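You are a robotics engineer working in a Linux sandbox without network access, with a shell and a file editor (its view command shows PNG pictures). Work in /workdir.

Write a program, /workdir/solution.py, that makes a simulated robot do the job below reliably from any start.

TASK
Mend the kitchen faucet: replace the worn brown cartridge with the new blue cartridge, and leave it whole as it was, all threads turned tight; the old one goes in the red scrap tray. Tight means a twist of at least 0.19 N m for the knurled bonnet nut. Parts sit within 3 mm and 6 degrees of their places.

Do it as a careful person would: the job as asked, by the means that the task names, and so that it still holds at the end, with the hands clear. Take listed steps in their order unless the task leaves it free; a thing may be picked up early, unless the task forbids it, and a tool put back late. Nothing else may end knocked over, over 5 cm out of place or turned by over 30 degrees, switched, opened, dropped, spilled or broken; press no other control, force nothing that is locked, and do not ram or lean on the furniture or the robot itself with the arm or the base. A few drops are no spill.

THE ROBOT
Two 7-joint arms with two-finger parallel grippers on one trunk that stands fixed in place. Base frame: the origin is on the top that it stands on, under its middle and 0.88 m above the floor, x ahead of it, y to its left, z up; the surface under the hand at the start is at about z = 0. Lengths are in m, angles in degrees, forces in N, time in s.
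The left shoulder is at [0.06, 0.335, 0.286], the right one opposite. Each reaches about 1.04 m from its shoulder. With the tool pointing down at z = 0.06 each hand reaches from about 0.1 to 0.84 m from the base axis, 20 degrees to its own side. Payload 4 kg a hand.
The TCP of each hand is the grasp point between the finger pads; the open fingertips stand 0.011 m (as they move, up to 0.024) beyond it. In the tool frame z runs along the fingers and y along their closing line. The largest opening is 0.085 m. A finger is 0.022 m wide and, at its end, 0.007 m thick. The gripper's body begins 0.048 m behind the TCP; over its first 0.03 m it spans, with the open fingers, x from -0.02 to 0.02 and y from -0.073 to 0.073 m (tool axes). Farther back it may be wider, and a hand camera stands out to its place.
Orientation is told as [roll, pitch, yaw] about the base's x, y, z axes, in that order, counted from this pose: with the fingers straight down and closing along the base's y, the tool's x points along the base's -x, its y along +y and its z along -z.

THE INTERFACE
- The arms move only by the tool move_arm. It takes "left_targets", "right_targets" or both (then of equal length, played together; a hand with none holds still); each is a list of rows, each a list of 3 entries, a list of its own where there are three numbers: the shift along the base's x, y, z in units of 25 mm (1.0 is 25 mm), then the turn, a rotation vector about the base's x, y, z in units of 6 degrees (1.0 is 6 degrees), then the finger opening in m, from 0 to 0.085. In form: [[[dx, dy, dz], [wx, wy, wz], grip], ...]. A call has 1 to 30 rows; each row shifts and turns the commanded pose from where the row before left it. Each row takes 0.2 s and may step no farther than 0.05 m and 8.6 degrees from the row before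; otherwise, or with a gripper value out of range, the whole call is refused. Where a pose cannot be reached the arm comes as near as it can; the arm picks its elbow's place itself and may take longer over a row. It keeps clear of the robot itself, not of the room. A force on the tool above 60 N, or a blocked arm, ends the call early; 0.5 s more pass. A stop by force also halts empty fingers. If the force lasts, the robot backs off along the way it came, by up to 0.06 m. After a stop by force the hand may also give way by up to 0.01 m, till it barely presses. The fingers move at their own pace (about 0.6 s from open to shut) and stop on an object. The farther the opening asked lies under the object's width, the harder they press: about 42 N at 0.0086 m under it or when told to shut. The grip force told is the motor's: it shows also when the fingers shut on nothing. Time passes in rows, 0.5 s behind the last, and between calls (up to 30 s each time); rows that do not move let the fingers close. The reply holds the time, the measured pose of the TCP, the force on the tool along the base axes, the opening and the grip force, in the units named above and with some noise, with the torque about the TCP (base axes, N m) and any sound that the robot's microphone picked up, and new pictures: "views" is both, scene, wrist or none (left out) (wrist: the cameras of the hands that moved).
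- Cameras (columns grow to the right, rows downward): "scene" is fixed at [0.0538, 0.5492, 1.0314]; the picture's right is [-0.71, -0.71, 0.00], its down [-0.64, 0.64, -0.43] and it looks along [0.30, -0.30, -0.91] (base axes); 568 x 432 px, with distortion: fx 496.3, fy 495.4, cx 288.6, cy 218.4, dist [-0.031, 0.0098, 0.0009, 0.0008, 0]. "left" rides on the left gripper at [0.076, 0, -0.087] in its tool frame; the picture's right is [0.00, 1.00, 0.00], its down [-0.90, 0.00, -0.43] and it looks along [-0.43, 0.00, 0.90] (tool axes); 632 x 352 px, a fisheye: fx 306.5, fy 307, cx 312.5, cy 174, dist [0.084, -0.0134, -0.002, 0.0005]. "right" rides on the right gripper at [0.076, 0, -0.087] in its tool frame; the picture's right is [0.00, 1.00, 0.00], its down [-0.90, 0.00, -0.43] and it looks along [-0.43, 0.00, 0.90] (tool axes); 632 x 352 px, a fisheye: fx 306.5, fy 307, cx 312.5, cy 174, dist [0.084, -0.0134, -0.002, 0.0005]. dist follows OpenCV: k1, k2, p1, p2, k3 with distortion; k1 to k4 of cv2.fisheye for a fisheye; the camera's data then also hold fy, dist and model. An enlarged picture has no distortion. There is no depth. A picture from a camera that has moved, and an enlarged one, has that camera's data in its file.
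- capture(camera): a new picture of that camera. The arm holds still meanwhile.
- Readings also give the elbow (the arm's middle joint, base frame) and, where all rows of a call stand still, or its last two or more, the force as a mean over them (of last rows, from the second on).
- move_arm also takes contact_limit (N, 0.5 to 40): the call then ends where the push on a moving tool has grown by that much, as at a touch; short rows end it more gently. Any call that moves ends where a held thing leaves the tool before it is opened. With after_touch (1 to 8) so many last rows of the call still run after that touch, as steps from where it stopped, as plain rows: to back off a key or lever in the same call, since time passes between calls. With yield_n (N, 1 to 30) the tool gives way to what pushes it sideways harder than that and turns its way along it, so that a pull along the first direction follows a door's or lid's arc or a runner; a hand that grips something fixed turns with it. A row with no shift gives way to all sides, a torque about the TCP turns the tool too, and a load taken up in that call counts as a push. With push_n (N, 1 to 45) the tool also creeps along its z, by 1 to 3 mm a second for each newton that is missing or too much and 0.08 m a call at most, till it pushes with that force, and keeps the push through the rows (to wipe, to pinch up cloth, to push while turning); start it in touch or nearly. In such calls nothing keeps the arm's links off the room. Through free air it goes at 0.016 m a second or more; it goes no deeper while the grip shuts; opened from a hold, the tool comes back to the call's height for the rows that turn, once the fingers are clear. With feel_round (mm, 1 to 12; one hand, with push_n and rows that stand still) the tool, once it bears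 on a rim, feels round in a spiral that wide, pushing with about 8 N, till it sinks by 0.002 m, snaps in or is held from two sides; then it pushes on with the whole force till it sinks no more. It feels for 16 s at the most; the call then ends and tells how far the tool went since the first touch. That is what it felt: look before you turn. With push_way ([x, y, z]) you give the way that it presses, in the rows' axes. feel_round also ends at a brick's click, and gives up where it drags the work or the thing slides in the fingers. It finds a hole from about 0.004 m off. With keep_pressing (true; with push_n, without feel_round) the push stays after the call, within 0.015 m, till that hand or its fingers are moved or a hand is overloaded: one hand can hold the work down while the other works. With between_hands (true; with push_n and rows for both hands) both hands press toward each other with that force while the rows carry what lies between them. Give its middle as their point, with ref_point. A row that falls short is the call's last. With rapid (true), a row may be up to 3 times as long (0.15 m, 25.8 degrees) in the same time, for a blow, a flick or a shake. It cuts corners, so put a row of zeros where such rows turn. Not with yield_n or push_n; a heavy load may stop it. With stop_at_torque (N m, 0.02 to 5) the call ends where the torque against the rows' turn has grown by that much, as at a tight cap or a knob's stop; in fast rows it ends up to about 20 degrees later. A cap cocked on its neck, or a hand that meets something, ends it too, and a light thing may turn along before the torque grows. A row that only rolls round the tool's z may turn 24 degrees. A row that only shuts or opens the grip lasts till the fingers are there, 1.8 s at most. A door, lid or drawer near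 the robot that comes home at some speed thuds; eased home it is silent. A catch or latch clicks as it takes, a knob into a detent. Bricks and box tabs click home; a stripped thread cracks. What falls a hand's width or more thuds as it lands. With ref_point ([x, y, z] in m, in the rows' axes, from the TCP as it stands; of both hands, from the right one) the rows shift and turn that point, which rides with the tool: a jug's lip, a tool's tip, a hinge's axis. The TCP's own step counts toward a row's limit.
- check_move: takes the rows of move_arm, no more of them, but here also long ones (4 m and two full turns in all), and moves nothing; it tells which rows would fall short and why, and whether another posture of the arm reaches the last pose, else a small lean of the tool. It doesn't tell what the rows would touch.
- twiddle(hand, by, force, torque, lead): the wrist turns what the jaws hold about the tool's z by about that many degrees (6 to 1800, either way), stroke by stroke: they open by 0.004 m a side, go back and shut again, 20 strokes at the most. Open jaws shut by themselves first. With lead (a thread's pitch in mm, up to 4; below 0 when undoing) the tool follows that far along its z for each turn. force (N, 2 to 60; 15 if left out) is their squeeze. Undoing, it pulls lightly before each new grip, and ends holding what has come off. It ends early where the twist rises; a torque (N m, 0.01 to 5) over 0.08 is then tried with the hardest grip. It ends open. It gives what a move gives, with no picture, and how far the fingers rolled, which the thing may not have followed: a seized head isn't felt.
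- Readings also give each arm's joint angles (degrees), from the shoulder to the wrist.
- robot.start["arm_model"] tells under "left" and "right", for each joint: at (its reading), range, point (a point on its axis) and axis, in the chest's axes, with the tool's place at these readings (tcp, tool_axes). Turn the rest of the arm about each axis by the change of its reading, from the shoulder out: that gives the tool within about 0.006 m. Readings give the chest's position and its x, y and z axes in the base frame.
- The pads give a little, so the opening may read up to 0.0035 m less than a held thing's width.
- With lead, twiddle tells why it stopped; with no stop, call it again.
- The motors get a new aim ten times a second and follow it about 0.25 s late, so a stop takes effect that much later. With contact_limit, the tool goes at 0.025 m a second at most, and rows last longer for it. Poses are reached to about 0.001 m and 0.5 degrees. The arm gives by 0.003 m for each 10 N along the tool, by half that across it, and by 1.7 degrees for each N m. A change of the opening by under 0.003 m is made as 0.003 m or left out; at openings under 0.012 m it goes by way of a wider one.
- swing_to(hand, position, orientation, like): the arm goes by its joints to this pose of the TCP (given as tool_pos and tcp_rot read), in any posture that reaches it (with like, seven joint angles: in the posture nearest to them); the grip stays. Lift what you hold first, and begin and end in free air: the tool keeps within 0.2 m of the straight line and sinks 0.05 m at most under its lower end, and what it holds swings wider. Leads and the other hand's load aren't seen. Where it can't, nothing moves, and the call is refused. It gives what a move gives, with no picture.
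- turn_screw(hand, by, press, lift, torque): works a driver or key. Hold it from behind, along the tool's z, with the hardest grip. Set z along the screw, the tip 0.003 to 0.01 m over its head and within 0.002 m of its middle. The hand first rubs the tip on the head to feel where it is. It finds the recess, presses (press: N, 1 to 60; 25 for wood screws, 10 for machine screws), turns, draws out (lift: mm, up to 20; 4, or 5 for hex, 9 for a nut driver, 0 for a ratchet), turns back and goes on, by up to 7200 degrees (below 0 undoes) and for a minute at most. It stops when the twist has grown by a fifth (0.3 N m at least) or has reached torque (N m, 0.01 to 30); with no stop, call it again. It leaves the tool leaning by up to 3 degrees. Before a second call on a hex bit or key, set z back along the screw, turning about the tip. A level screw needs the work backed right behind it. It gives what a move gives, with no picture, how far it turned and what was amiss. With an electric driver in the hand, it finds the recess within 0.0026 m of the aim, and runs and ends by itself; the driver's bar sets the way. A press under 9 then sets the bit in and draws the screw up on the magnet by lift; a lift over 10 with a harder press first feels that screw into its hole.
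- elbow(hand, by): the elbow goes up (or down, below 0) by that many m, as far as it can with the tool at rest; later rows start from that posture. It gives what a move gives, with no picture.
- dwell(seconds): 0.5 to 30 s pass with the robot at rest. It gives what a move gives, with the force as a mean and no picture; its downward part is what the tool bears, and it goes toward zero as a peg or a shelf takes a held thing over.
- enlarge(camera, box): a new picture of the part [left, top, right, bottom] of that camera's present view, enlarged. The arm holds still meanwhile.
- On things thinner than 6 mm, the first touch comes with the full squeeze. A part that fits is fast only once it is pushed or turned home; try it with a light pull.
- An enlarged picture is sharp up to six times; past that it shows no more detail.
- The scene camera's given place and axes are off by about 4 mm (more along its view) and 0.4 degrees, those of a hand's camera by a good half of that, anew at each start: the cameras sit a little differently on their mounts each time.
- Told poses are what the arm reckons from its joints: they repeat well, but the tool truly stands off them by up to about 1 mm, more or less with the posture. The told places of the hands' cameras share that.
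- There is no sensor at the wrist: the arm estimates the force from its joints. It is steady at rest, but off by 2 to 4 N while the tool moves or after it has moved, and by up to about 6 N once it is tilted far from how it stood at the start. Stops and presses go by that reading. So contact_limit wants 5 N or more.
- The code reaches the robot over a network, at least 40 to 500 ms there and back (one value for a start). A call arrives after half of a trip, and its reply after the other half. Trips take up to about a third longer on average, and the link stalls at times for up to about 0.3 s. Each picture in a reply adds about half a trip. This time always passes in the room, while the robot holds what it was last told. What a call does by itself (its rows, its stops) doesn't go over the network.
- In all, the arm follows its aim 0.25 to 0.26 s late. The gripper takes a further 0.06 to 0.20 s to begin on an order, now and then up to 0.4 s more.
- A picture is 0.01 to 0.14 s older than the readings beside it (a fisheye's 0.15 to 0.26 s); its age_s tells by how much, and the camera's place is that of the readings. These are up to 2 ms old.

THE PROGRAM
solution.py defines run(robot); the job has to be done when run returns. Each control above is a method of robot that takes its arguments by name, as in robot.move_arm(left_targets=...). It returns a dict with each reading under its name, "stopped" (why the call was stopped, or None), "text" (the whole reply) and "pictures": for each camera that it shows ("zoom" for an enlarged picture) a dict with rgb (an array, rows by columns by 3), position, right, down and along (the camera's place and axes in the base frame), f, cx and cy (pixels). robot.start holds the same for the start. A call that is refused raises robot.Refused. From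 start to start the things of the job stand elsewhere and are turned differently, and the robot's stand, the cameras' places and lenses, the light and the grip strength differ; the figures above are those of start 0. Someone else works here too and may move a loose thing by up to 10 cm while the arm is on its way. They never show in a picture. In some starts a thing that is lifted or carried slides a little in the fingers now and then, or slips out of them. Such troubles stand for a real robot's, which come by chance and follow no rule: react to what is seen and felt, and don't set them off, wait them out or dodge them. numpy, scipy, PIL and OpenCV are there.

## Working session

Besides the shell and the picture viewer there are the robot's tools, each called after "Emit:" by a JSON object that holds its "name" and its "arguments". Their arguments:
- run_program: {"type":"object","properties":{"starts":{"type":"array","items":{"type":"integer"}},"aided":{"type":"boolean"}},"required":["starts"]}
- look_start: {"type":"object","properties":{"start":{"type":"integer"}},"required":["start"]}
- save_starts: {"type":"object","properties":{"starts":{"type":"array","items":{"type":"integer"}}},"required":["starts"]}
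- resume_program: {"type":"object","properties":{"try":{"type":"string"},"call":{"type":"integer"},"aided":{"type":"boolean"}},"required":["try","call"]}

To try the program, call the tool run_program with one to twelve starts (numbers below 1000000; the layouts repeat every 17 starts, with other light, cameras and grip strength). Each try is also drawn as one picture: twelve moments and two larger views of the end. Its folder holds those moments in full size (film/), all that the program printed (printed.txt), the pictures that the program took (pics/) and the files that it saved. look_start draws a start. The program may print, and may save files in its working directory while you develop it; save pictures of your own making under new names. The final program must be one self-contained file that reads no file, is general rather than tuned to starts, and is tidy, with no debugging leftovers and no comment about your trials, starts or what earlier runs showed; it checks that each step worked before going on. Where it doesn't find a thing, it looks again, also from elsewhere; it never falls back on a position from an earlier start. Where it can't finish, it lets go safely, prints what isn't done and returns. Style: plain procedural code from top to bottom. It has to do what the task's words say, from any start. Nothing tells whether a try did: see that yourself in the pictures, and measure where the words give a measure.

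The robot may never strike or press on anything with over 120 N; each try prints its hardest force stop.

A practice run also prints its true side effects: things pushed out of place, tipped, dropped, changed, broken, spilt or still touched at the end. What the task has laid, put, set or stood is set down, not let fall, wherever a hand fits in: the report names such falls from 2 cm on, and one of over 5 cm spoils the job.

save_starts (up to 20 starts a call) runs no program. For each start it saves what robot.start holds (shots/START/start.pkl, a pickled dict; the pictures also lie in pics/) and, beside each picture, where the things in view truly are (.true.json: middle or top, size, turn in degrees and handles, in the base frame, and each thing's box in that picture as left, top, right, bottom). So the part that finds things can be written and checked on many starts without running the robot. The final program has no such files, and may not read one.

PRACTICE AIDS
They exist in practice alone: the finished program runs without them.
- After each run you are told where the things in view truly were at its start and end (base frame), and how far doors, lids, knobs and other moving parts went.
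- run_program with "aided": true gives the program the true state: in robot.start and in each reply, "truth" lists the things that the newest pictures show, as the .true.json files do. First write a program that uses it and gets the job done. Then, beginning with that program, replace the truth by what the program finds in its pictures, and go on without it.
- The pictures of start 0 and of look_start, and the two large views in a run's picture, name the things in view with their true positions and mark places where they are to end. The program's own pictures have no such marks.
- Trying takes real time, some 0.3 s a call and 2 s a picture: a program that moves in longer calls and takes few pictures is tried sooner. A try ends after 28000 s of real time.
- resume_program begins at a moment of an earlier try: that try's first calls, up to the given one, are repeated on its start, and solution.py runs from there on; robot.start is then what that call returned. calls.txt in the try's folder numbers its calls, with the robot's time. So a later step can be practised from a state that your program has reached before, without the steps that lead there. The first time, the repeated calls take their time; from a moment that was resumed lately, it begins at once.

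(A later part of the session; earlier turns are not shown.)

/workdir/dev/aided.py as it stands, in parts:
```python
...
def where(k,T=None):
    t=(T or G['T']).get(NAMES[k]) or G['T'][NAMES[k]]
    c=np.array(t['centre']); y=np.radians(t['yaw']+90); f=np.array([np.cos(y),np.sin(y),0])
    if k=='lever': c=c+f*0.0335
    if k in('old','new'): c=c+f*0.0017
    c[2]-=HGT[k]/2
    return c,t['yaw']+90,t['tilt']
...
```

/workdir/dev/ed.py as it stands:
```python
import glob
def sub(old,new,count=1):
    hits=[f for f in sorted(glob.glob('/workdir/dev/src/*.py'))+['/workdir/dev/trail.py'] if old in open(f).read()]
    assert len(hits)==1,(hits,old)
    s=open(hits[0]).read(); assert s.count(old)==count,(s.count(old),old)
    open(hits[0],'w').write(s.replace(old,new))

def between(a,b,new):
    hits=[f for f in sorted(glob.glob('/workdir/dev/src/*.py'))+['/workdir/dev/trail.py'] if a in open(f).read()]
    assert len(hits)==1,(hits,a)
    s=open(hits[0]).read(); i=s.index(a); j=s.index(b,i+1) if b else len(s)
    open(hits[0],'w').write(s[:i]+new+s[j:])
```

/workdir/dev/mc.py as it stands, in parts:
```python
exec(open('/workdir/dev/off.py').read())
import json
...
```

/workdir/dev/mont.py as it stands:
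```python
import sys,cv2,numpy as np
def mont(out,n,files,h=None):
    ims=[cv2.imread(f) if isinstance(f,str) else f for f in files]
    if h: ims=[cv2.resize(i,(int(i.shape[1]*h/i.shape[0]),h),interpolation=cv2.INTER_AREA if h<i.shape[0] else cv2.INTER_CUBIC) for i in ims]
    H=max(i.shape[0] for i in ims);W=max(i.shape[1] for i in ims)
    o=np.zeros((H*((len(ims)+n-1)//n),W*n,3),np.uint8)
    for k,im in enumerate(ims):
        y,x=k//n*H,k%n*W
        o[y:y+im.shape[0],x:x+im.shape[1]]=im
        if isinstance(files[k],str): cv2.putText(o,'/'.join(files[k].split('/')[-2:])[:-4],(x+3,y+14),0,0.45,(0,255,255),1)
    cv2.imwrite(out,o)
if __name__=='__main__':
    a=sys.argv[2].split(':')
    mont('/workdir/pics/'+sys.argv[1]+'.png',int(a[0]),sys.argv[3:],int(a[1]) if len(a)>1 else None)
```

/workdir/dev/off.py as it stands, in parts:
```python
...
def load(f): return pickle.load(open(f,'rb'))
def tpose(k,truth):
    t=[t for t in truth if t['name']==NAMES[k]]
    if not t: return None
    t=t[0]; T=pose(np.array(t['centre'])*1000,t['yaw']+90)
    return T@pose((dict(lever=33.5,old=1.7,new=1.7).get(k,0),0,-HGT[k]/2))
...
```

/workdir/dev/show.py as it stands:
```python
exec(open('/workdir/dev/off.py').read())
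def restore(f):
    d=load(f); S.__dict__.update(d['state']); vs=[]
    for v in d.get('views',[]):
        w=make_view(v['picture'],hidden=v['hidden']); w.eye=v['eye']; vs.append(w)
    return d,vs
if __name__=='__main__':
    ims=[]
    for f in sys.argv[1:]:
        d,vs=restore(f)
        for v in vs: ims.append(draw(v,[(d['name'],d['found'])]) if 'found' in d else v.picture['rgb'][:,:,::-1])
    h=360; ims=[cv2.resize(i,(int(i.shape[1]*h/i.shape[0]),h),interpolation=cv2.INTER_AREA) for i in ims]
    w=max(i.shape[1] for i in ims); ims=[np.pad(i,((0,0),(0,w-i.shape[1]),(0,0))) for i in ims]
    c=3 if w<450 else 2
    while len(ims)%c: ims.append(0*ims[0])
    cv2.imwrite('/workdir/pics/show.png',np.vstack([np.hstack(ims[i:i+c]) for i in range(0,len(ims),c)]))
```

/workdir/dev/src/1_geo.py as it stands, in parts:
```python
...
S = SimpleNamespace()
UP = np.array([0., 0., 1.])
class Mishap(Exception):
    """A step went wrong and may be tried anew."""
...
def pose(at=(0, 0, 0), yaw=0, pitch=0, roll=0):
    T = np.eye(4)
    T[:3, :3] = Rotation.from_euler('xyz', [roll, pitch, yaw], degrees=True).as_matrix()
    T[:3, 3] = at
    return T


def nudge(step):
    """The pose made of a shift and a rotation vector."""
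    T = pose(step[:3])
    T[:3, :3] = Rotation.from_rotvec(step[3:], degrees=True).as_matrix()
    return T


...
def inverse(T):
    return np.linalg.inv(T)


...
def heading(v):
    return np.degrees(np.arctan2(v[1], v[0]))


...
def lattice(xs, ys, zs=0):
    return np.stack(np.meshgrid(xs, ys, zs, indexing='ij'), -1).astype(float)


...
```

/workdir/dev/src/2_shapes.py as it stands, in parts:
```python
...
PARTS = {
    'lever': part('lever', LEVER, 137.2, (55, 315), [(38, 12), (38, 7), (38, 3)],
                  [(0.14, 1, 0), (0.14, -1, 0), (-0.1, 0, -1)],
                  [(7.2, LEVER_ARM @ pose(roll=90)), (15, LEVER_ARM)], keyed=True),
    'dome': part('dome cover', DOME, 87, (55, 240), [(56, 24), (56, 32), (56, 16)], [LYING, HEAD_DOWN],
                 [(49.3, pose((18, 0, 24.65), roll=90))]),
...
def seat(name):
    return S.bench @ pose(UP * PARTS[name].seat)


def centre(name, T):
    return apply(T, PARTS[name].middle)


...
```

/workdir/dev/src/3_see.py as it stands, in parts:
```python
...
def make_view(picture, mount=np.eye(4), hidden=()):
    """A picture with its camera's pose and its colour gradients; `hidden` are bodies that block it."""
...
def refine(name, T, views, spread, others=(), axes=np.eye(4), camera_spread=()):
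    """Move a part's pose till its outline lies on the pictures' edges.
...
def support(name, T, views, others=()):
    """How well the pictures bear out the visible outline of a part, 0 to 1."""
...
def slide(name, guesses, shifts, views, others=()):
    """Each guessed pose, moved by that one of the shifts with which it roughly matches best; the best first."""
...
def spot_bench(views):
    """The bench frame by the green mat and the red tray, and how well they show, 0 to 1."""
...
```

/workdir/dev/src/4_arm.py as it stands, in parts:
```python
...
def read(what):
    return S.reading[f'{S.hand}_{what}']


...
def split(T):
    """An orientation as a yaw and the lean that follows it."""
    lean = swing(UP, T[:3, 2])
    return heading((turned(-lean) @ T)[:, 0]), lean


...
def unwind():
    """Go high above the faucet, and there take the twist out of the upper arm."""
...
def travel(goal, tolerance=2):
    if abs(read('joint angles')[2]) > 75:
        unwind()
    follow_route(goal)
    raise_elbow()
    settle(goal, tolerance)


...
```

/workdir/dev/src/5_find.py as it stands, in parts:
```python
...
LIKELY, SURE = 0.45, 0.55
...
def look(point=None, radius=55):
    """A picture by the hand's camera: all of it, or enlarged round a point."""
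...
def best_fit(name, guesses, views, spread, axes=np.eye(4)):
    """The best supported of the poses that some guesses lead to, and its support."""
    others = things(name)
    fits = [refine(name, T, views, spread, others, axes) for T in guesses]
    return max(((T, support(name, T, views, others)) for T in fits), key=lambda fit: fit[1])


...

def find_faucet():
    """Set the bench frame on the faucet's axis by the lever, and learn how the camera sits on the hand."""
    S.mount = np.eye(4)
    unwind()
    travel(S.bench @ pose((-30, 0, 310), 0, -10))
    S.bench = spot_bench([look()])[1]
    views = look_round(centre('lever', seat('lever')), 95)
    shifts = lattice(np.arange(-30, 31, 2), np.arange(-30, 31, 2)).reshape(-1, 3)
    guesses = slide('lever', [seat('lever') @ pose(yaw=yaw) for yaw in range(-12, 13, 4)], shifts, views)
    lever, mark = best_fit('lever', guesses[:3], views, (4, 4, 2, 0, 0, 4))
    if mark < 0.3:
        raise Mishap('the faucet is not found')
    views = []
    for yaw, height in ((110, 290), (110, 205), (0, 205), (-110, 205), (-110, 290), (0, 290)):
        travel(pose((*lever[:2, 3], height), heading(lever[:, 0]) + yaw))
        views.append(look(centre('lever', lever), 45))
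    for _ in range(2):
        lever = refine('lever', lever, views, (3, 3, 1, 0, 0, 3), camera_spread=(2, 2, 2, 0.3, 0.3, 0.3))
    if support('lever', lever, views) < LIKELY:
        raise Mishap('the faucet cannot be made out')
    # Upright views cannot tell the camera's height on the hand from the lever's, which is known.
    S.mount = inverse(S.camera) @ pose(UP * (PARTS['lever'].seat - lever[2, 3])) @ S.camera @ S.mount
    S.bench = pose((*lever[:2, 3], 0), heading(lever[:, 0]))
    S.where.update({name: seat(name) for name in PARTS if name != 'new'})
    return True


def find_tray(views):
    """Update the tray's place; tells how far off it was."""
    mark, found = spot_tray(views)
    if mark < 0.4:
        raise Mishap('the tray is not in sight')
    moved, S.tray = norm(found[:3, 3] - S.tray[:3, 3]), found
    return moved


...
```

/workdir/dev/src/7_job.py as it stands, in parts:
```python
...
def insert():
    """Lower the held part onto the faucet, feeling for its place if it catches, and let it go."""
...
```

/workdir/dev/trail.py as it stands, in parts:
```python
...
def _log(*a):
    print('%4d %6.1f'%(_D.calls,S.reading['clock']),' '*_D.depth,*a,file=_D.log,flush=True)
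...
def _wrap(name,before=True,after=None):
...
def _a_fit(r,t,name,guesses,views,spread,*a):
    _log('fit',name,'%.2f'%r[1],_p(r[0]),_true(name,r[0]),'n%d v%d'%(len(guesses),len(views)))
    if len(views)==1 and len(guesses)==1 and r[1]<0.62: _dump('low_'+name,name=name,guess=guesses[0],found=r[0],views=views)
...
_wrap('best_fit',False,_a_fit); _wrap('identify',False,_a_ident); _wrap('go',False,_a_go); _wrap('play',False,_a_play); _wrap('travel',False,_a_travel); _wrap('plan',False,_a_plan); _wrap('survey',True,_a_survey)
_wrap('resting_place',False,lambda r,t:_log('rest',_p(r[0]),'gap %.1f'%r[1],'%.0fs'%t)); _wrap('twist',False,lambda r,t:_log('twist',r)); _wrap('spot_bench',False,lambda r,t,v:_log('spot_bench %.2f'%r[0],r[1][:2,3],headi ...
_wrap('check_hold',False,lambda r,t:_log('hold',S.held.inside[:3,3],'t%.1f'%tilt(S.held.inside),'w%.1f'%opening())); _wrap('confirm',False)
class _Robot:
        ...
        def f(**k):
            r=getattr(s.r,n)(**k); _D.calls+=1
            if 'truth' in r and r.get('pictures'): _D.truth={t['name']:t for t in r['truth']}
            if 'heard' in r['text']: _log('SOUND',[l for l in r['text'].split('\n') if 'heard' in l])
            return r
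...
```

```bash
cd /workdir && for s in 206 200; do grep -E "DROP|identified|inspect|!!|v3" runs/019_start$s/log.txt | sed 's/  */ /g' | cut -c1-150 | head -16; done; grep -m1 -B3 "no free" runs/019_start203/log.txt | sed 's/  */ /g' | cut -c1-150;  python3 dev/sum.py 019_start201 019_start202 019_start204 019_start205 019_start207 | grep -v "no free way" | grep -v "errs\|thud" | cut -c1-120
```

```text
 12 36.2 fit lever 0.43 [ 4.2 9.7 136.9] y-0.6 t0.0 err [ 4.3 1.8 -0.6] y0.4 n3 v3
 40 95.0 inspect new [ 54. -160. 30.]
 48 115.5 fit new 0.37 [ 55.3 -155.7 14. ] y-11.5 t0.1 err [ 2.1 1.1 -1. ] y-156.5 n6 v3
 48 115.5 fit new 0.37 [ 55.2 -155.7 13.8] y-14.7 t0.2 err [ 2.1 1.1 -1.2] y-159.7 n7 v3
 48 115.5 fit new 0.42 [ 55.2 -155.8 14.2] y53.5 t0.2 err [ 2.1 1. -0.8] y-91.5 n4 v3
 48 115.5 identified new 0.42 [ 55.2 -155.8 14.2] y53.5 t0.2 11s
 56 148.2 fit new 0.30 [ 55.8 -156.1 14.2] y-2.2 t4.9 err [ 2.6 0.7 -0.8] y-147.1 n4 v3
 56 148.2 fit new 0.30 [ 55.6 -156.2 13.5] y-5.1 t5.0 err [ 2.4 0.6 -1.5] y-150.0 n7 v3
 56 148.2 fit new 0.34 [ 54. -155.8 12.8] y132.1 t3.2 err [ 0.9 1. -2.2] y-12.9 n4 v3
 56 148.2 identified new 0.34 [ 54. -155.8 12.8] y132.1 t3.2 10s
 72 192.9 inspect new [ 54. -160. 30.]
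 79 212.7 fit new 0.28 [ 55.5 -155.7 13.7] y4.0 t2.6 err [ 2.3 1.1 -1.3] y-141.0 n6 v3
 79 212.7 fit new 0.34 [ 54. -157.4 17.5] y2.7 t1.8 err [ 0.8 -0.6 2.5] y-142.3 n7 v3
 79 212.7 fit new 0.39 [ 53.4 -158.3 17.2] y-124.6 t0.6 err [ 0.2 -1.5 2.2] y90.4 n4 v3
 79 212.7 identified new 0.39 [ 53.4 -158.3 17.2] y-124.6 t0.6 11s
 86 244.2 fit new 0.29 [ 55.6 -156.1 14.6] y0.1 t2.4 err [ 2.5 0.7 -0.4] y-144.9 n5 v3
 12 32.3 fit lever 0.55 [ 3.7 6.6 140.3] y-0.6 t0.0 err [ 1.4 -0.7 2.8] y-0.6 n3 v3
 38 83.1 inspect new [ 26. -188. 30.]
 46 99.9 fit new 0.64 [ 26.4 -185.8 15.1] y-35.5 t0.3 err [ 1.1 -1. 0.1] y-179.6 n6 v3
 46 99.9 fit new 0.65 [ 26.4 -185.8 15.1] y-36.2 t0.3 err [ 1.1 -1. 0.1] y179.7 n7 v3
 46 99.9 fit new 0.67 [ 26.4 -185.8 15.1] y143.7 t0.3 err [ 1.1 -1. 0.1] y-0.5 n4 v3
 46 99.9 identified new 0.67 [ 26.4 -185.8 15.1] y143.7 t0.3 11s
 58 134.9 DROP tipped lever [ 67.9 269.1 71.8] y128.7 t42.0
 58 134.9 !! Mishap dropped | hand [ 55.6 281.9 92. ] y128.1 t41.9 w85.2 None
 59 135.7 inspect lever [ 59.2 278.2 32. ]
 67 154.7 fit lever 0.17 [121.6 315.7 37.7] y94.4 t97.7 TRUE [141.9 239.4 19. ] tilt 143 n7 v3
 67 154.7 fit lever 0.24 [123.7 322.3 41.4] y82.2 t104.0 TRUE [141.9 239.4 19. ] tilt 143 n7 v3
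 67 154.7 identified lever 0.17 [123.7 322.3 41.4] y82.2 t104.0 13s
 84 201.7 inspect lever [138. 228. 15.]
 84 201.7 inspect lever [138. 280. 15.]
 84 201.7 inspect lever [142. 176. 15.]
 84 201.7 inspect lever [182. 256. 15.]
 170 404.0 go-> True [ -11.1 -287.6 85.4] y0.1 t0.2 aim [ -10.6 -287.8 80.1] y0.1 t0.2 F [1.1, 0.6, 1.0] held [ -10.7 -287.6 19.3] y-0.2 t0.1
 170 404.0 let_go
 173 408.0 fit old 0.74 [ -10.9 -287.7 18.9] y-0.3 t0.2 err [ 0.3 0.3 -0.1] y-0.1 n1 v1
 174 410.1 !! Mishap there is no free way for the hand | hand [ -11.1 -288.5 140.3] y0.1 t0.2 w85.1 None
== 019_start201 226 495.8 end cpu 76 unwinds 1
   51 110.3 identified new 0.77 [-98. -177.2 14.8] y130.6 t0.1 11s
   61 140.7 DROP lever [48.3 273.4 56.5] y0.2 t0.5
   62 141.9 !! Mishap the lever slipped out of the fingers | hand [47.1 272.9 83.7] y-0.3 t0.4 w0.0 None
   71 158.3 identified lever 0.70 [44.6 241.8 17. ] y-3.4 t0.5 13s
   174 374.3 DROP tipped old [-9.8 -233.2 69. ] y-77.4 t45.5
   174 374.3 !! Mishap dropped | hand [-26. -278. 115.4] y-78.0 t45.3 w85.3 None
   182 389.7 identified old 0.27 [-23.4 -253.8 41.4] y-61.2 t86.7 11s
   208 451.2 identified old 0.67 [-29.9 -304.2 35.8] y-3.2 t90.1 11s
  ... 24
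  marks le .78/.78 do .73/.77 nu .82/.85 ri .76/.77 ol .69/.75 | tw NOSNAP
== 019_start202 246 533.1 end cpu 69 unwinds 1
   55 117.5 identified new 0.77 [91.3 -12.8 14.9] y-150.9 t0.1 11s
   67 152.4 DROP tipped lever [47.6 217.4 94.4] y132.0 t41.1
   67 152.4 !! Mishap dropped | hand [38.4 231.4 115.1] y131.7 t40.4 w85.0 None
   77 173.0 identified lever 0.61 [60.9 184.3 17. ] y143.8 t0.7 12s
   85 205.6 identified lever 0.62 [60.4 185. 17.3] y144.2 t0.6 12s
   95 235.9 DROP dome [22.8 106.6 90.3] y-0.4 t0.5
   96 237.3 !! Mishap the dome cover slipped out of the fingers | hand [23.2 106.6 126.6] y-0.3 t0.2 w0.0 None
   105 254.8 identified dome 0.69 [18.8 91.1 44.5] y-0.1 t0.5 4s
   188 429.9 DROP ring [0.3 1.2 170.7] y0.1 t0.9
   189 431.1 !! Mishap the pressure ring slipped out of the fingers | hand [0.3 1. 196. ] y0.3 t0.3 w0.0 None
   196 447.8 identified ring 0.74 [0.5 0. 117.8] y-0.4 t1.2 4s
  ... 28
  marks le .74/.77 do .69/.78 nu .83/.84 ri .74/.77 ol .72/.75 | tw NOSNAP
== 019_start204 260 613.5 end cpu 91 unwinds 2
   48 113.0 identified new 0.71 [-115.7 -140.7 14.3] y14.8 t0.0 12s
   60 147.5 DROP tipped lever [24.9 219.9 82.8] y78.3 t43.0
   60 147.5 !! Mishap dropped | hand [28.9 237.7 102.8] y78.6 t42.9 w85.1 None
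   70 167.8 identified lever 0.69 [26.3 205.9 17. ] y73.8 t0.1 13s
   140 344.5 DROP tipped nut [-56.2 168.8 90.2] y65.6 t42.7
   140 344.5 !! Mishap dropped | hand [-49.2 189.9 116.2] y65.3 t42.5 w84.8 None
   150 361.5 identified nut 0.76 [-50.6 181.5 41.5] y71.1 t90.2 5s
   198 455.4 DROP old [-11. -289.3 57.7] y-0.3 t0.3
   199 456.8 !! Mishap the worn cartridge slipped out of the fingers | hand [-10.1 -289.4 124.8] y-0.1 t0.6 w0.0 None
   209 476.8 identified old 0.40 [39.7 -295.1 42.6] y-6.8 t102.7 12s
   219 516.9 identified old 0.68 [3.4 -284.6 34.7] y-9.1 t77.2 12s
   243 572.8 identified old 0.66 [-41.9 -291.2 36.1] y12.9 t90.3 12s
  ... 27
  marks le .76/.77 do .71/.74 nu .79/.82 ri .73/.79 ol .76/.78 | tw NOSNAP
== 019_start205 213 448.3 end cpu 46 unwinds 1
   47 101.5 identified new 0.68 [30.7 -136.3 14.8] y-97.3 t0.1 11s
   73 158.6 DROP dome [39.9 174.1 59.9] y0.4 t0.1
   74 159.9 !! Mishap the dome cover slipped out of the fingers | hand [38.8 174.5 95.6] y0.0 t0.5 w0.0 None
   85 180.7 identified dome 0.71 [35.6 145.3 16.8] y0.2 t0.2 4s
   153 331.9 DROP ring [1.1 0.4 170.3] y0.0 t1.0
   154 333.1 !! Mishap the pressure ring slipped out of the fingers | hand [1.7 0.3 195.9] y-0.2 t0.0 w0.0 None
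   161 350.0 identified ring 0.76 [-1.3 0.6 117.5] y-0.1 t2.5 3s
   171 372.2 DROP ring [-65.4 164.4 42.1] y-0.3 t0.1
   172 373.6 !! Mishap the pressure ring slipped out of the fingers | hand [-64.8 164.2 67.2] y-0.3 t1.0 w0.0 None
   179 390.2 identified ring 0.68 [-66.3 164.5 16.2] y0.1 t0.1 2s
  ... 26
  marks le .75/.78 do .75/.79 nu .83/.85 ri .73/.75 ol .74/.77 | tw NOSNAP
== 019_start207 356 725.5 end cpu 74 unwinds 3
   52 107.2 identified new 0.71 [86. -73.9 14.8] y-80.7 t0.2 10s
   65 140.7 DROP tipped lever [98.9 145.8 90.3] y87.3 t49.2
   65 140.7 !! Mishap dropped | hand [90.2 164.2 108.2] y87.4 t48.9 w85.3 None
   77 164.3 identified lever 0.66 [90.7 129.6 16.8] y77.5 t5.9 12s
   106 228.3 DROP tipped dome [10.5 99.4 77.5] y90.4 t41.1
   106 228.3 !! Mishap dropped | hand [4.3 123.1 105.1] y90.6 t41.1 w84.7 None
   115 248.3 identified dome 0.30 [54.2 72.1 72.8] y179.8 t87.0 4s
   141 303.1 identified dome 0.78 [18.9 219.5 64.7] y-92.9 t179.7 4s
   146 313.9 !! Mishap the dome cover is not where it was | hand [20.8 266.7 88.1] y88.9 t44.9 w74.1 None
   156 332.9 identified dome 0.16 [32.8 245.9 46.2] y175.0 t95.2 4s
   185 391.4 identified dome 0.76 [-42.2 265.5 64.9] y145.3 t179.6 4s
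   214 442.5 identified dome 0.61 [47.4 261.3 43.4] y-58.8 t89.6 4s
   250 512.8 play {} False [-0.4 0.6 124.3] y106.1 t0.2 F [-1.7, 3.5, 4.1] M [-0.03, 0.05, -0.05] ['right hand out of re
   257 531.8 play {} False [-0.4 0.3 125.4] y106.3 t0.1 F [-0.1, -0.3, 5.3] M [0.01, -0.12, -0.02] ['right hand out of r
   265 552.0 play {} False [-0.7 0.7 126.1] y107.1 t0.3 F [0.5, -2.0, 3.3] M [-0.16, -0.24, 0.01] ['right hand out of re
  ... 36
  marks le .78/.79 do .35/.76 nu .82/.84 ri .75/.80 ol .72/.76 | tw NOSNAP
```

```bash
cd /workdir && head -24 runs/019_start206/log.txt | sed 's/  */ /g' | cut -c1-170; grep -h " bench " runs/01[689]*/log.txt | grep mount | sed 's/  */ /g; s/.*mount//' ; ls runs/019_start206/pics | head -30 | tr '\n' ' '; python3 dev/show.py runs/019_start206/d002*.pkl
```

```text
 0 0.0 persist find_bench
 0 0.0 find_bench
 0 0.0 spot_bench 0.85 [362.4 348. ] -6.000000000000001
 2 7.0 persist find_faucet
 2 7.0 find_faucet
 2 7.0 unwind
 5 19.3 at [-29.3 0.2 310.4] y-0.0 t9.8 j [ 8. -12. 13. 117. 1. 65. 10.] roll -12 0.0s
 6 19.3 spot_bench 0.87 [361.5 340.1] -6.000000000000001
 7 25.4 at [-12.7 -24.9 286.2] y-114.8 t0.3 j [ 22. -2. 19. 112. 0. 69. 118.] roll -117 0.1s
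 9 30.8 at [ 27.1 0.4 286. ] y-0.3 t0.1 j [ 19. 4. 22. 106. -2. 70. 10.] roll -6 0.1s
 11 36.2 at [-12.2 25. 286.2] y114.9 t0.2 j [ 18. -0. 25. 111. 0. 70. -102.] roll 103 0.1s
 12 36.2 fit lever 0.43 [ 4.2 9.7 136.9] y-0.6 t0.0 err [ 4.3 1.8 -0.6] y0.4 n3 v3
 13 39.2 at [ 4.9 9.4 290.1] y109.6 t0.1 j [ 19. 1. 24. 109. -0. 70. -99.] roll 101 0.0s
 15 42.5 at [ 3.8 10.7 204.8] y109.2 t0.2 j [ 22. 7. 29. 120. -4. 53. -94.] roll 101 0.0s
 17 47.8 at [ 4.1 8.7 204.4] y-0.5 t0.2 j [ 10. 8. 15. 120. -2. 53. 13.] roll -9 0.1s
 19 53.0 at [ 4.1 10.4 204.5] y-110.8 t0.2 j [ -2. 8. 2. 119. -0. 53. 121.] roll -119 0.1s
 21 56.1 at [ 3.7 9.3 290.3] y-110.8 t0.2 j [ -2. 2. 2. 108. -0. 70. 121.] roll -119 0.0s
 23 61.3 at [ 4.2 9.7 290. ] y-0.5 t0.3 j [ 0. 2. 4. 108. -0. 70. 10.] roll -9 0.1s
 24 61.3 bench [365.2 348.6] -6.00 mount [-0.3 -0.5 -3.3] [-0.14, -0.41, -0.19] err [ 2.9 1. -0.3] y1.0
 24 61.3 persist take_stock
 24 61.3 survey
 28 69.8 at [ -29.6 -249.4 310. ] y0.1 t10.1 j [ 24. 0. -24. 107. 8. 66. -45.] roll 46 0.1s
 31 75.7 at [-30.5 -0. 310.1] y-0.1 t10.2 j [ 10. -12. 13. 117. 1. 64. 9.] roll -13 0.1s
 33 80.3 at [-30.1 250. 310.1] y-0.2 t10.1 j [-13. 11. 43. 98. -17. 71. 66.] roll -56 0.1s
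 [ 2.3 -0.5 0.3] [0.04, 0.25, 0.04] err [ 0.2 -0.2 -0.3] y-0.2
 [-1.7 -1. -0.2] [-0.03, -0.11, -0.02] err [ 0.6 -0. -0.3] y0.3
 [ 1.5 -2. -3. ] [-0.28, 0.08, -0.02] err [ 0.6 -0.4 -0.3] y-0.7
 [-0.4 -0.4 1.6] [0.0, 0.1, 0.06] err [ 0.4 -0.3 -0.3] y-0.5
 [ 1.6 -1.7 2.4] [-0.44, 0.08, -0.02] err [-0.3 0.5 -0.3] y0.6
 [-1.5 -0.7 1.2] [-0.19, -0.21, -0.06] err [-0.1 -0.6 -0.3] y-0.0
 [ 0.4 1.8 -3. ] [-0.22, 0.11, 0.04] err [ 0.2 -0.5 -0.3] y-0.1
 [ 1.4 -1.1 2.4] [-0.49, -0.1, -0.11] err [ 0.1 -0.2 -0.3] y0.4
 [-0.8 -2.1 -1.6] [-0.02, -0.2, -0.07] err [-0.5 -0.2 -0.3] y0.1
 [ 2.7 1.5 -1.9] [-0.38, 0.14, -0.04] err [-0.6 -0.3 -0.3] y-0.1
 [ 1.5 -1.5 0.7] [-0.45, 0.06, 0.01] err [ 0.1 -0.4 -0.3] y0.3
 [ 1.2 -3.2 -1.1] [-0.27, -0.03, -0.05] err [ 0.1 -0.5 -0.3] y-0.5
 [-1.5 0.2 -1.2] [-0.31, 0.05, 0.09] err [ 0.3 -0. -0.3] y0.6
 [0.5 0. 0.9] [-0.61, -0.16, -0.14] err [-0.1 -0.4 -0.3] y0.2
 [ 0.5 -1.3 1. ] [-0.32, 0.02, -0.0] err [-0.1 -0.1 -0.3] y0.5
 [-0.2 -0.9 -0.5] [0.14, -0.1, -0.03] err [ 1. -0.4 -0.3] y-0.1
 [-0.6 -2.8 -0.1] [-0.22, -0.04, 0.0] err [-0.1 0.1 -0.3] y0.4
 [ 1.9 1.1 -0.1] [-0.17, 0.05, -0.02] err [ 0.5 -0. -0.3] y0.3
 [ 0.2 -0.2 -0.7] [-0.23, -0.08, -0.06] err [-0.2 0.1 -0.3] y0.2
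 [ 0.4 0.4 -0.1] [-0.35, 0.09, 0.03] err [ 0.1 -0.3 -0.3] y0.0
 [ 0.8 -2. 2.6] [-0.33, 0.15, 0.04] err [ 0.3 0.2 -0.3] y-0.0
 [-0.3 -0.5 -3.3] [-0.14, -0.41, -0.19] err [ 2.9 1. -0.3] y1.0
 [ 0. -3.4 -0.2] [-0.3, 0.02, 0.02] err [ 0.1 0.1 -0.3] y-0.3
000_left.json 000_left.png 000_right.json 000_right.png 000_scene.json 000_scene.png 009_left.json 009_left.png 012_zoom.json 012_zoom.png 015_zoom.json 015_zoom.png 018_zoom.json 018_zoom.png 020_zoom.json 020_zoom.png 023_zoom.json 023_zoom.png 026_zoom.json 026_zoom.png 029_zoom.json 029_zoom.png 031_zoom.json 031_zoom.png 034_zoom.json 034_zoom.png 040_left.json 040_left.png 044_left.json 044_left.png 
```

View /workdir/pics/show.png

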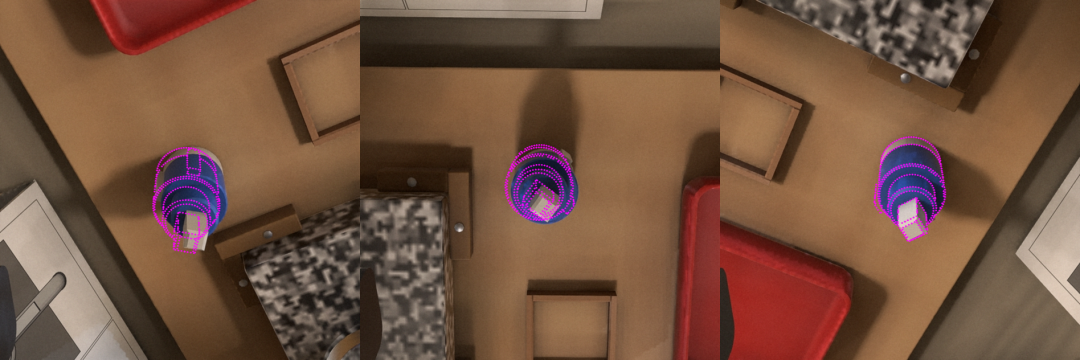

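```bash
cd /workdir && cat runs/019_start206/pics/020_zoom.json; cat > /tmp/e11.py <<'EOF'
import sys; sys.path.insert(0,'/workdir/dev')
from ed import *
between("def find_faucet():","def find_tray(",'''def remount(shift, views):
    """Take the camera to sit elsewhere on the hand, by a shift along the hand's axes."""
    change = inverse(S.camera @ S.mount) @ pose(shift) @ S.camera @ S.mount
    S.mount = S.mount @ change
    for view in views:
        view.eye = view.eye @ change


def calibrate(views, span):
    """The lever's pose from views all round, which also tell how the camera sits on the hand."""
    shifts = lattice(np.arange(-span, span + 1, 2), np.arange(-span, span + 1, 2)).reshape(-1, 3)
    guesses = [seat('lever') @ pose(yaw=yaw) for yaw in np.linspace(-0.4, 0.4, 7) * span]
    seen = [best_fit('lever', slide('lever', guesses, shifts, [view])[:2], [view], (3, 3, 0, 0, 0, 3))[0]
            for view in views]
    rows = np.vstack([np.c_[np.eye(2), -(view.eye @ inverse(S.camera))[:2, :2]] for view in views])
    x, y, *offset = np.linalg.pinv(rows) @ np.ravel([T[:2, 3] for T in seen])
    remount((*offset, 0), views)
    lever = pose((x, y, PARTS['lever'].seat), np.median([heading(T[:, 0]) for T in seen]))
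    for _ in range(2):
        lever = refine('lever', lever, views, (3, 3, 1, 0, 0, 3), camera_spread=(2, 2, 2, 0.3, 0.3, 0.3))
    if support('lever', lever, views) < SURE:
        raise Mishap('the faucet cannot be made out')
    # Upright views cannot tell the camera's height on the hand from the lever's, which is known.
    remount(UP * (PARTS['lever'].seat - lever[2, 3]), views)
    S.bench = pose((*lever[:2, 3], 0), heading(lever[:, 0]))
    S.where.update({name: seat(name) for name in PARTS if name != 'new'})


def find_faucet():
    """Set the bench frame on the faucet's axis, first roughly and then from near."""
    S.mount = np.eye(4)
    unwind()
    travel(S.bench @ pose((-30, 0, 310), 0, -10))
    S.bench = spot_bench([look()])[1]
    for heights, radius, span in (([290], 95, 30), ([205, 290], 45, 6)):
        views = []
        for yaw, height in product((110, 0, -110)[::(-1) ** len(heights)], heights):
            travel(S.bench @ pose(UP * height, yaw))
            views.append(look(centre('lever', seat('lever')), radius))
        calibrate(views, span)
    return True


''')
sub('''    """The lever's pose from views all round, which also tell how the camera sits on the hand."""''','''    """Set the bench frame by views of the lever from all round, which also tell how the camera sits on the hand."""''')
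sub('''    """Set the bench frame on the faucet's axis, first roughly and then from near."""
''','''    """Find the faucet's axis, first roughly and then from near."""
''')
sub("""    for heights, radius, span in (([290], 95, 30), ([205, 290], 45, 6)):
        views = []
        for yaw, height in product((110, 0, -110)[::(-1) ** len(heights)], heights):
""","""    for yaws, heights, radius, span in (((-110, 0, 110), [290], 95, 30), ((110, 0, -110), [290, 205], 45, 6)):
        views = []
        for yaw, height in product(yaws, heights):
""")
sub("    _log('fit',name,","    if len(views)==1 and len(guesses)==2: return\n    _log('fit',name,")
sub("_wrap('resting_place'","_wrap('calibrate',False,lambda r,t,v,s:_log('calibrated %.2f'%support('lever',seat('lever'),v),S.mount[:3,3])); _wrap('resting_place'")
EOF
python3 /tmp/e11.py; cat > dev/t14.py <<'EOF'
exec(open('/workdir/dev/off.py').read())
import json,re
def pic(f):
    d=json.load(open(f)); d['rgb']=cv2.imread(f[:-4]+'png')[:,:,::-1]; return d
rng=np.random.default_rng(0); SURE=0
for r in sys.argv[1:]:
    d=load(glob.glob(r+'/d001*')[0]); S.__dict__.update(d['state']); L=open(r+'/log.txt').read()
    g=re.findall(r'spot_bench \S+ \[(.*?)\] (\S+)',L)[1]; B0=pose((*np.array(g[0].split(),float),0),float(g[1])); U=tpose('lever',d['truth'].values())
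    if U is None: U=seat('lever')
    ps=[pic(f) for f in sorted(glob.glob(r+'/pics/*_zoom.json'))[:9]]; out=[]
    for k in range(2):
        S.bench=B0; a=rng.uniform(0,7); S.mount=nudge(np.r_[4*np.cos(a),4*np.sin(a),rng.normal()*2.5,rng.normal(size=3)*.25]*k)
        vs=[make_view(p,S.mount) for p in ps[:3]]; calibrate(vs,30); m1=support('lever',seat('lever'),vs)
        vs=[make_view(p,S.mount) for p in ps[3:]]; calibrate(vs,6)
        out.append('%.2f %.2f %s %s'%(m1,support('lever',seat('lever'),vs),(seat('lever')-U)[:2,3].round(1),np.r_[S.mount[:3,3],Rotation.from_matrix(S.mount[:3,:3]).as_rotvec(degrees=True)].round(1)))
    print(r[-3:],re.sub(' +',' ',' | '.join(out)),flush=True)
EOF
(OMP_NUM_THREADS=1 python3 dev/t14.py runs/019* runs/016_start[158] > /tmp/o1 2>&1 &  OMP_NUM_THREADS=1 python3 dev/t14.py runs/018* > /tmp/o2 2>&1; wait); cat /tmp/o1 /tmp/o2
```

```text
{"position": [0.3491, 0.4234, 0.3766], "right": [0.9716, 0.2368, -0.0006], "down": [0.214, -0.8771, 0.4299], "along": [0.1014, -0.4178, -0.9029], "f": 1585.9, "cx": 318.7, "cy": 509.6, "age_s": 0.217}200 0.67 0.82 [ 1. -0.3] [-0.2 -1.1 -0.8 0.1 -0.1 -0. ] | 0.68 0.82 [ 1. -0.3] [-0.4 -0.9 -0.6 0.1 -0. -0.2]
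201 0.76 0.85 [-0.1 0.1] [-0.7 -2.8 -0.2 -0.2 -0. 0. ] | 0.75 0.85 [-0.1 0.1] [-0.5 -3. -0.4 -0.3 -0.1 0.2]
202 0.72 0.83 [ 0.4 -0. ] [ 2. 1.1 0. -0.1 0. 0. ] | 0.72 0.83 [ 0.4 -0. ] [ 2.1 1.1 -0.1 -0.2 -0. 0.1]
203 0.71 0.82 [-0.2 0.1] [ 0.1 -0.2 -0.8 -0.2 -0.1 -0.1] | 0.71 0.82 [-0.2 0.1] [ 0.4 -0.2 -0.8 -0.2 -0.2 0.1]
204 0.72 0.82 [ 0.1 -0.3] [ 0.4 0.4 -0. -0.3 0.1 0.1] | 0.72 0.82 [ 0.1 -0.3] [ 0.4 0.5 0.1 -0.3 0.1 0.1]
205 0.73 0.84 [0.3 0.1] [ 0.9 -2. 2.6 -0.3 0.1 0.1] | 0.72 0.84 [0.3 0.1] [ 0.9 -2. 2.6 -0.3 0.1 0.1]
206 0.73 0.81 [0.6 0.3] [-3.7 -1. -4.2 -0.2 -0.2 -0.1] | 0.71 0.81 [0.6 0.2] [-4.5 -0.9 -4. -0.2 0.1 -0.6]
207 0.72 0.82 [0.1 0.1] [ 0. -3.6 -0.4 -0.4 0. 0. ] | 0.71 0.82 [0.1 0.1] [ 0.6 -3.6 -0.3 -0.3 -0.2 0.4]
rt1 0.74 0.86 [ 0.1 -0.2] [ 2.4 -0.5 0.2 0. 0.2 0.1] | 0.74 0.86 [ 0.2 -0.2] [ 2.9 -0.4 0.4 0. 0. 0.5]
rt5 0.70 0.84 [-0.4 0.4] [ 1.8 -1.7 2.4 -0.5 0. 0.1] | 0.70 0.84 [-0.4 0.4] [ 1.7 -1.8 2.3 -0.5 0.1 -0.1]
rt8 0.67 0.82 [ 0. -0.6] [-1.6 -0.8 1.1 -0.2 -0.2 -0.1] | 0.66 0.82 [ 0. -0.5] [-1.1 -0.7 1.2 -0.2 -0.4 0.2]
100 0.73 0.84 [ 0.1 -0.2] [ 1.5 -1.1 2.3 -0.5 -0.1 -0.1] | 0.73 0.84 [ 0.1 -0.2] [ 1.2 -1. 2.4 -0.5 -0. -0.2]
101 0.69 0.82 [-0.5 -0.3] [-0.9 -2.1 -1.6 -0. -0.2 -0.1] | 0.67 0.82 [-0.5 -0.2] [-0.7 -2.3 -1.9 -0.1 -0.2 0.1]
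102 0.70 0.80 [-0.6 -0.3] [ 2.8 1.5 -2. -0.4 0.1 0.1] | 0.70 0.80 [-0.6 -0.3] [ 3. 1.5 -2. -0.4 0.1 0.1]
104 0.72 0.83 [ 0.1 -0.4] [ 1.5 -1.6 0.6 -0.5 0.1 0. ] | 0.73 0.83 [ 0.1 -0.4] [ 1.8 -1.6 0.6 -0.5 -0. 0.2]
106 0.72 0.83 [ 0.2 -0.4] [ 1.3 -3.2 -1.2 -0.3 -0.1 -0. ] | 0.71 0.83 [ 0.2 -0.4] [ 1.3 -3.2 -1.1 -0.3 -0.1 0. ]
108 0.65 0.80 [0.3 0. ] [-1.6 0.2 -1.3 -0.3 0.1 0.1] | 0.65 0.80 [0.3 0. ] [-1.5 0.2 -1.2 -0.3 0.1 0.1]
112 0.70 0.84 [-0.2 -0.4] [ 0.6 0.1 0.9 -0.6 -0.2 -0.1] | 0.70 0.84 [-0.2 -0.4] [-0.2 0.2 1.1 -0.6 0.1 -0.6]
114 0.73 0.85 [-0.1 -0. ] [ 0.5 -1.3 0.9 -0.3 0. 0. ] | 0.72 0.85 [-0.1 -0.1] [ 1.1 -1.3 1. -0.3 -0.2 0.4]
```

```bash
cd /workdir && awk '$1>=185 && $1<=251' runs/019_start207/log.txt | grep -vE " fit | dump|take|let_go|set_down|come_to" | sed 's/  */ /g' | cut -c1-250
```

```text
 185 391.4 identified dome 0.76 [-42.2 265.5 64.9] y145.3 t179.6 4s
 185 391.4 plan 0.4s ('hand', '[-38.1 257.9 49.6] y-62.3 t44.7', 'w', 56, 74, False)
 188 404.6 at [-20.8 224.1 88.7] y-62.2 t44.9 j [ 9. 43. -20. 120. -53. 40. -33.] roll -26 0.2s
 191 408.8 go-> False [-38.7 258.9 50.1] y-62.4 t44.7 aim [-38.7 258.2 50.1] y-62.4 t44.7 F [0.2, -1.6, 2.6] held 
 195 412.6 hold [-16.8 0.1 4.5] t134.9 w55.8
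 195 412.6 rest [ 44.1 258.6 44.9] y58.5 t90.0 gap 0.0 0s
 200 421.4 at [ 51.6 245.2 78.5] y-60.2 t44.9 j [ 88. 57. 28. 82. 16. 69. -129.] roll -146 0.1s
 201 421.4 hold [-17.3 0.3 4.4] t135.0 w55.8
 203 424.8 go-> True [ 52.5 245.7 54.1] y-59.7 t44.9 aim [ 51.4 245.2 49. ] y-60.0 t45.0 F [0.1, -1.3, 2.8] held [ 45. 259.1 45. ] y58.4 t90.1
 206 428.8 inspect dome [ 56. 240.5 44.9]
 208 432.9 at [ 57.3 238.6 220. ] y-59.8 t14.6 j [ 72. 30. 22. 87. 4. 70. -108.] roll -118 0.1s
 211 439.0 at [ 57.4 242.8 219.5] y60.0 t15.1 j [ 36. 18. -14. 105. -1. 43. 19.] roll 24 0.1s
 213 442.5 at [ 34.4 286.8 220.3] y115.0 t0.2 j [ 40. 30. -25. 86. 13. 67. 55.] roll 65 0.1s
 214 442.5 identified dome 0.61 [ 47.4 261.3 43.4] y-58.8 t89.6 4s
 214 442.5 plan 0.1s ('hand', '[ 60.6 234.2 53.8] y-54.6 t32.8', 'w', 56, 74, False)
 217 455.2 at [ 64.4 203.8 99.4] y-54.4 t32.7 j [ 18. 34. -8. 118. -55. 34. -25.] roll -22 0.2s
 220 459.4 go-> False [ 60.9 234.6 54.9] y-54.6 t33.0 aim [ 60.4 234.6 54.9] y-54.6 t33.0 F [0.2, -1.3, 1.3] held 
 224 463.2 hold [-20.7 0.2 -25.3] t60.2 w55.1
 224 463.2 rest [ 55. 240. 17.] y-30.4 t0.0 gap 0.0 0s
 229 478.9 at [ 42.5 243.5 72.7] y-14.9 t60.1 j [ 95. 54. 12. 116. -106. -53. 15.] roll -158 0.1s
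 230 478.9 hold [-20.4 0.4 -25.5] t60.0 w55.1
 232 482.1 go-> True [ 43.6 243.5 47.8] y-15.0 t60.2 aim [ 43.5 242.9 42.4] y-14.9 t60.0 F [1.9, -0.1, 0.3] held [ 55.3 240.5 17.4] y-30.5 t0.2
 235 485.0 plan 0.3s ('hand', '[ 0. 0. 124.4] y0.0 t0.0', 'w', 50, 68, False)
 239 493.6 at [ 0.2 0.2 179.6] y0.2 t0.3 j [ -14. 12. -42. 123. -169. -48. 152.] roll -17 0.1s
 242 497.6 go-> False [ 1. 0.6 123.3] y0.2 t0.1 aim [ 1.2 0.3 123.3] y0.0 t0.2 F [-0.1, -0.1, 1.9] held 
 244 499.4 unscrew
 245 500.7 go-> True [ 1.1 0.6 123.4] y0.2 t0.2 aim [ 1.1 0.6 130.4] y0.2 t0.2 F [-0.5, -0.4, 1.8] held 
 250 512.8 play {} False [ -0.4 0.6 124.3] y106.1 t0.2 F [-1.7, 3.5, 4.1] M [-0.03, 0.05, -0.05] ['right hand out of reach, approached as far as the arm can: row 24 (row 24: joint 6, 7 at its end (1 is at the shoulder); short by 0.001 m and 6.0 degre
 251 514.2 go-> True [ -0.4 0.6 124.3] y106.1 t0.2 aim [ -0.4 0.6 131.3] y106.1 t0.2 F [-2.6, 2.2, 1.9] held 
```

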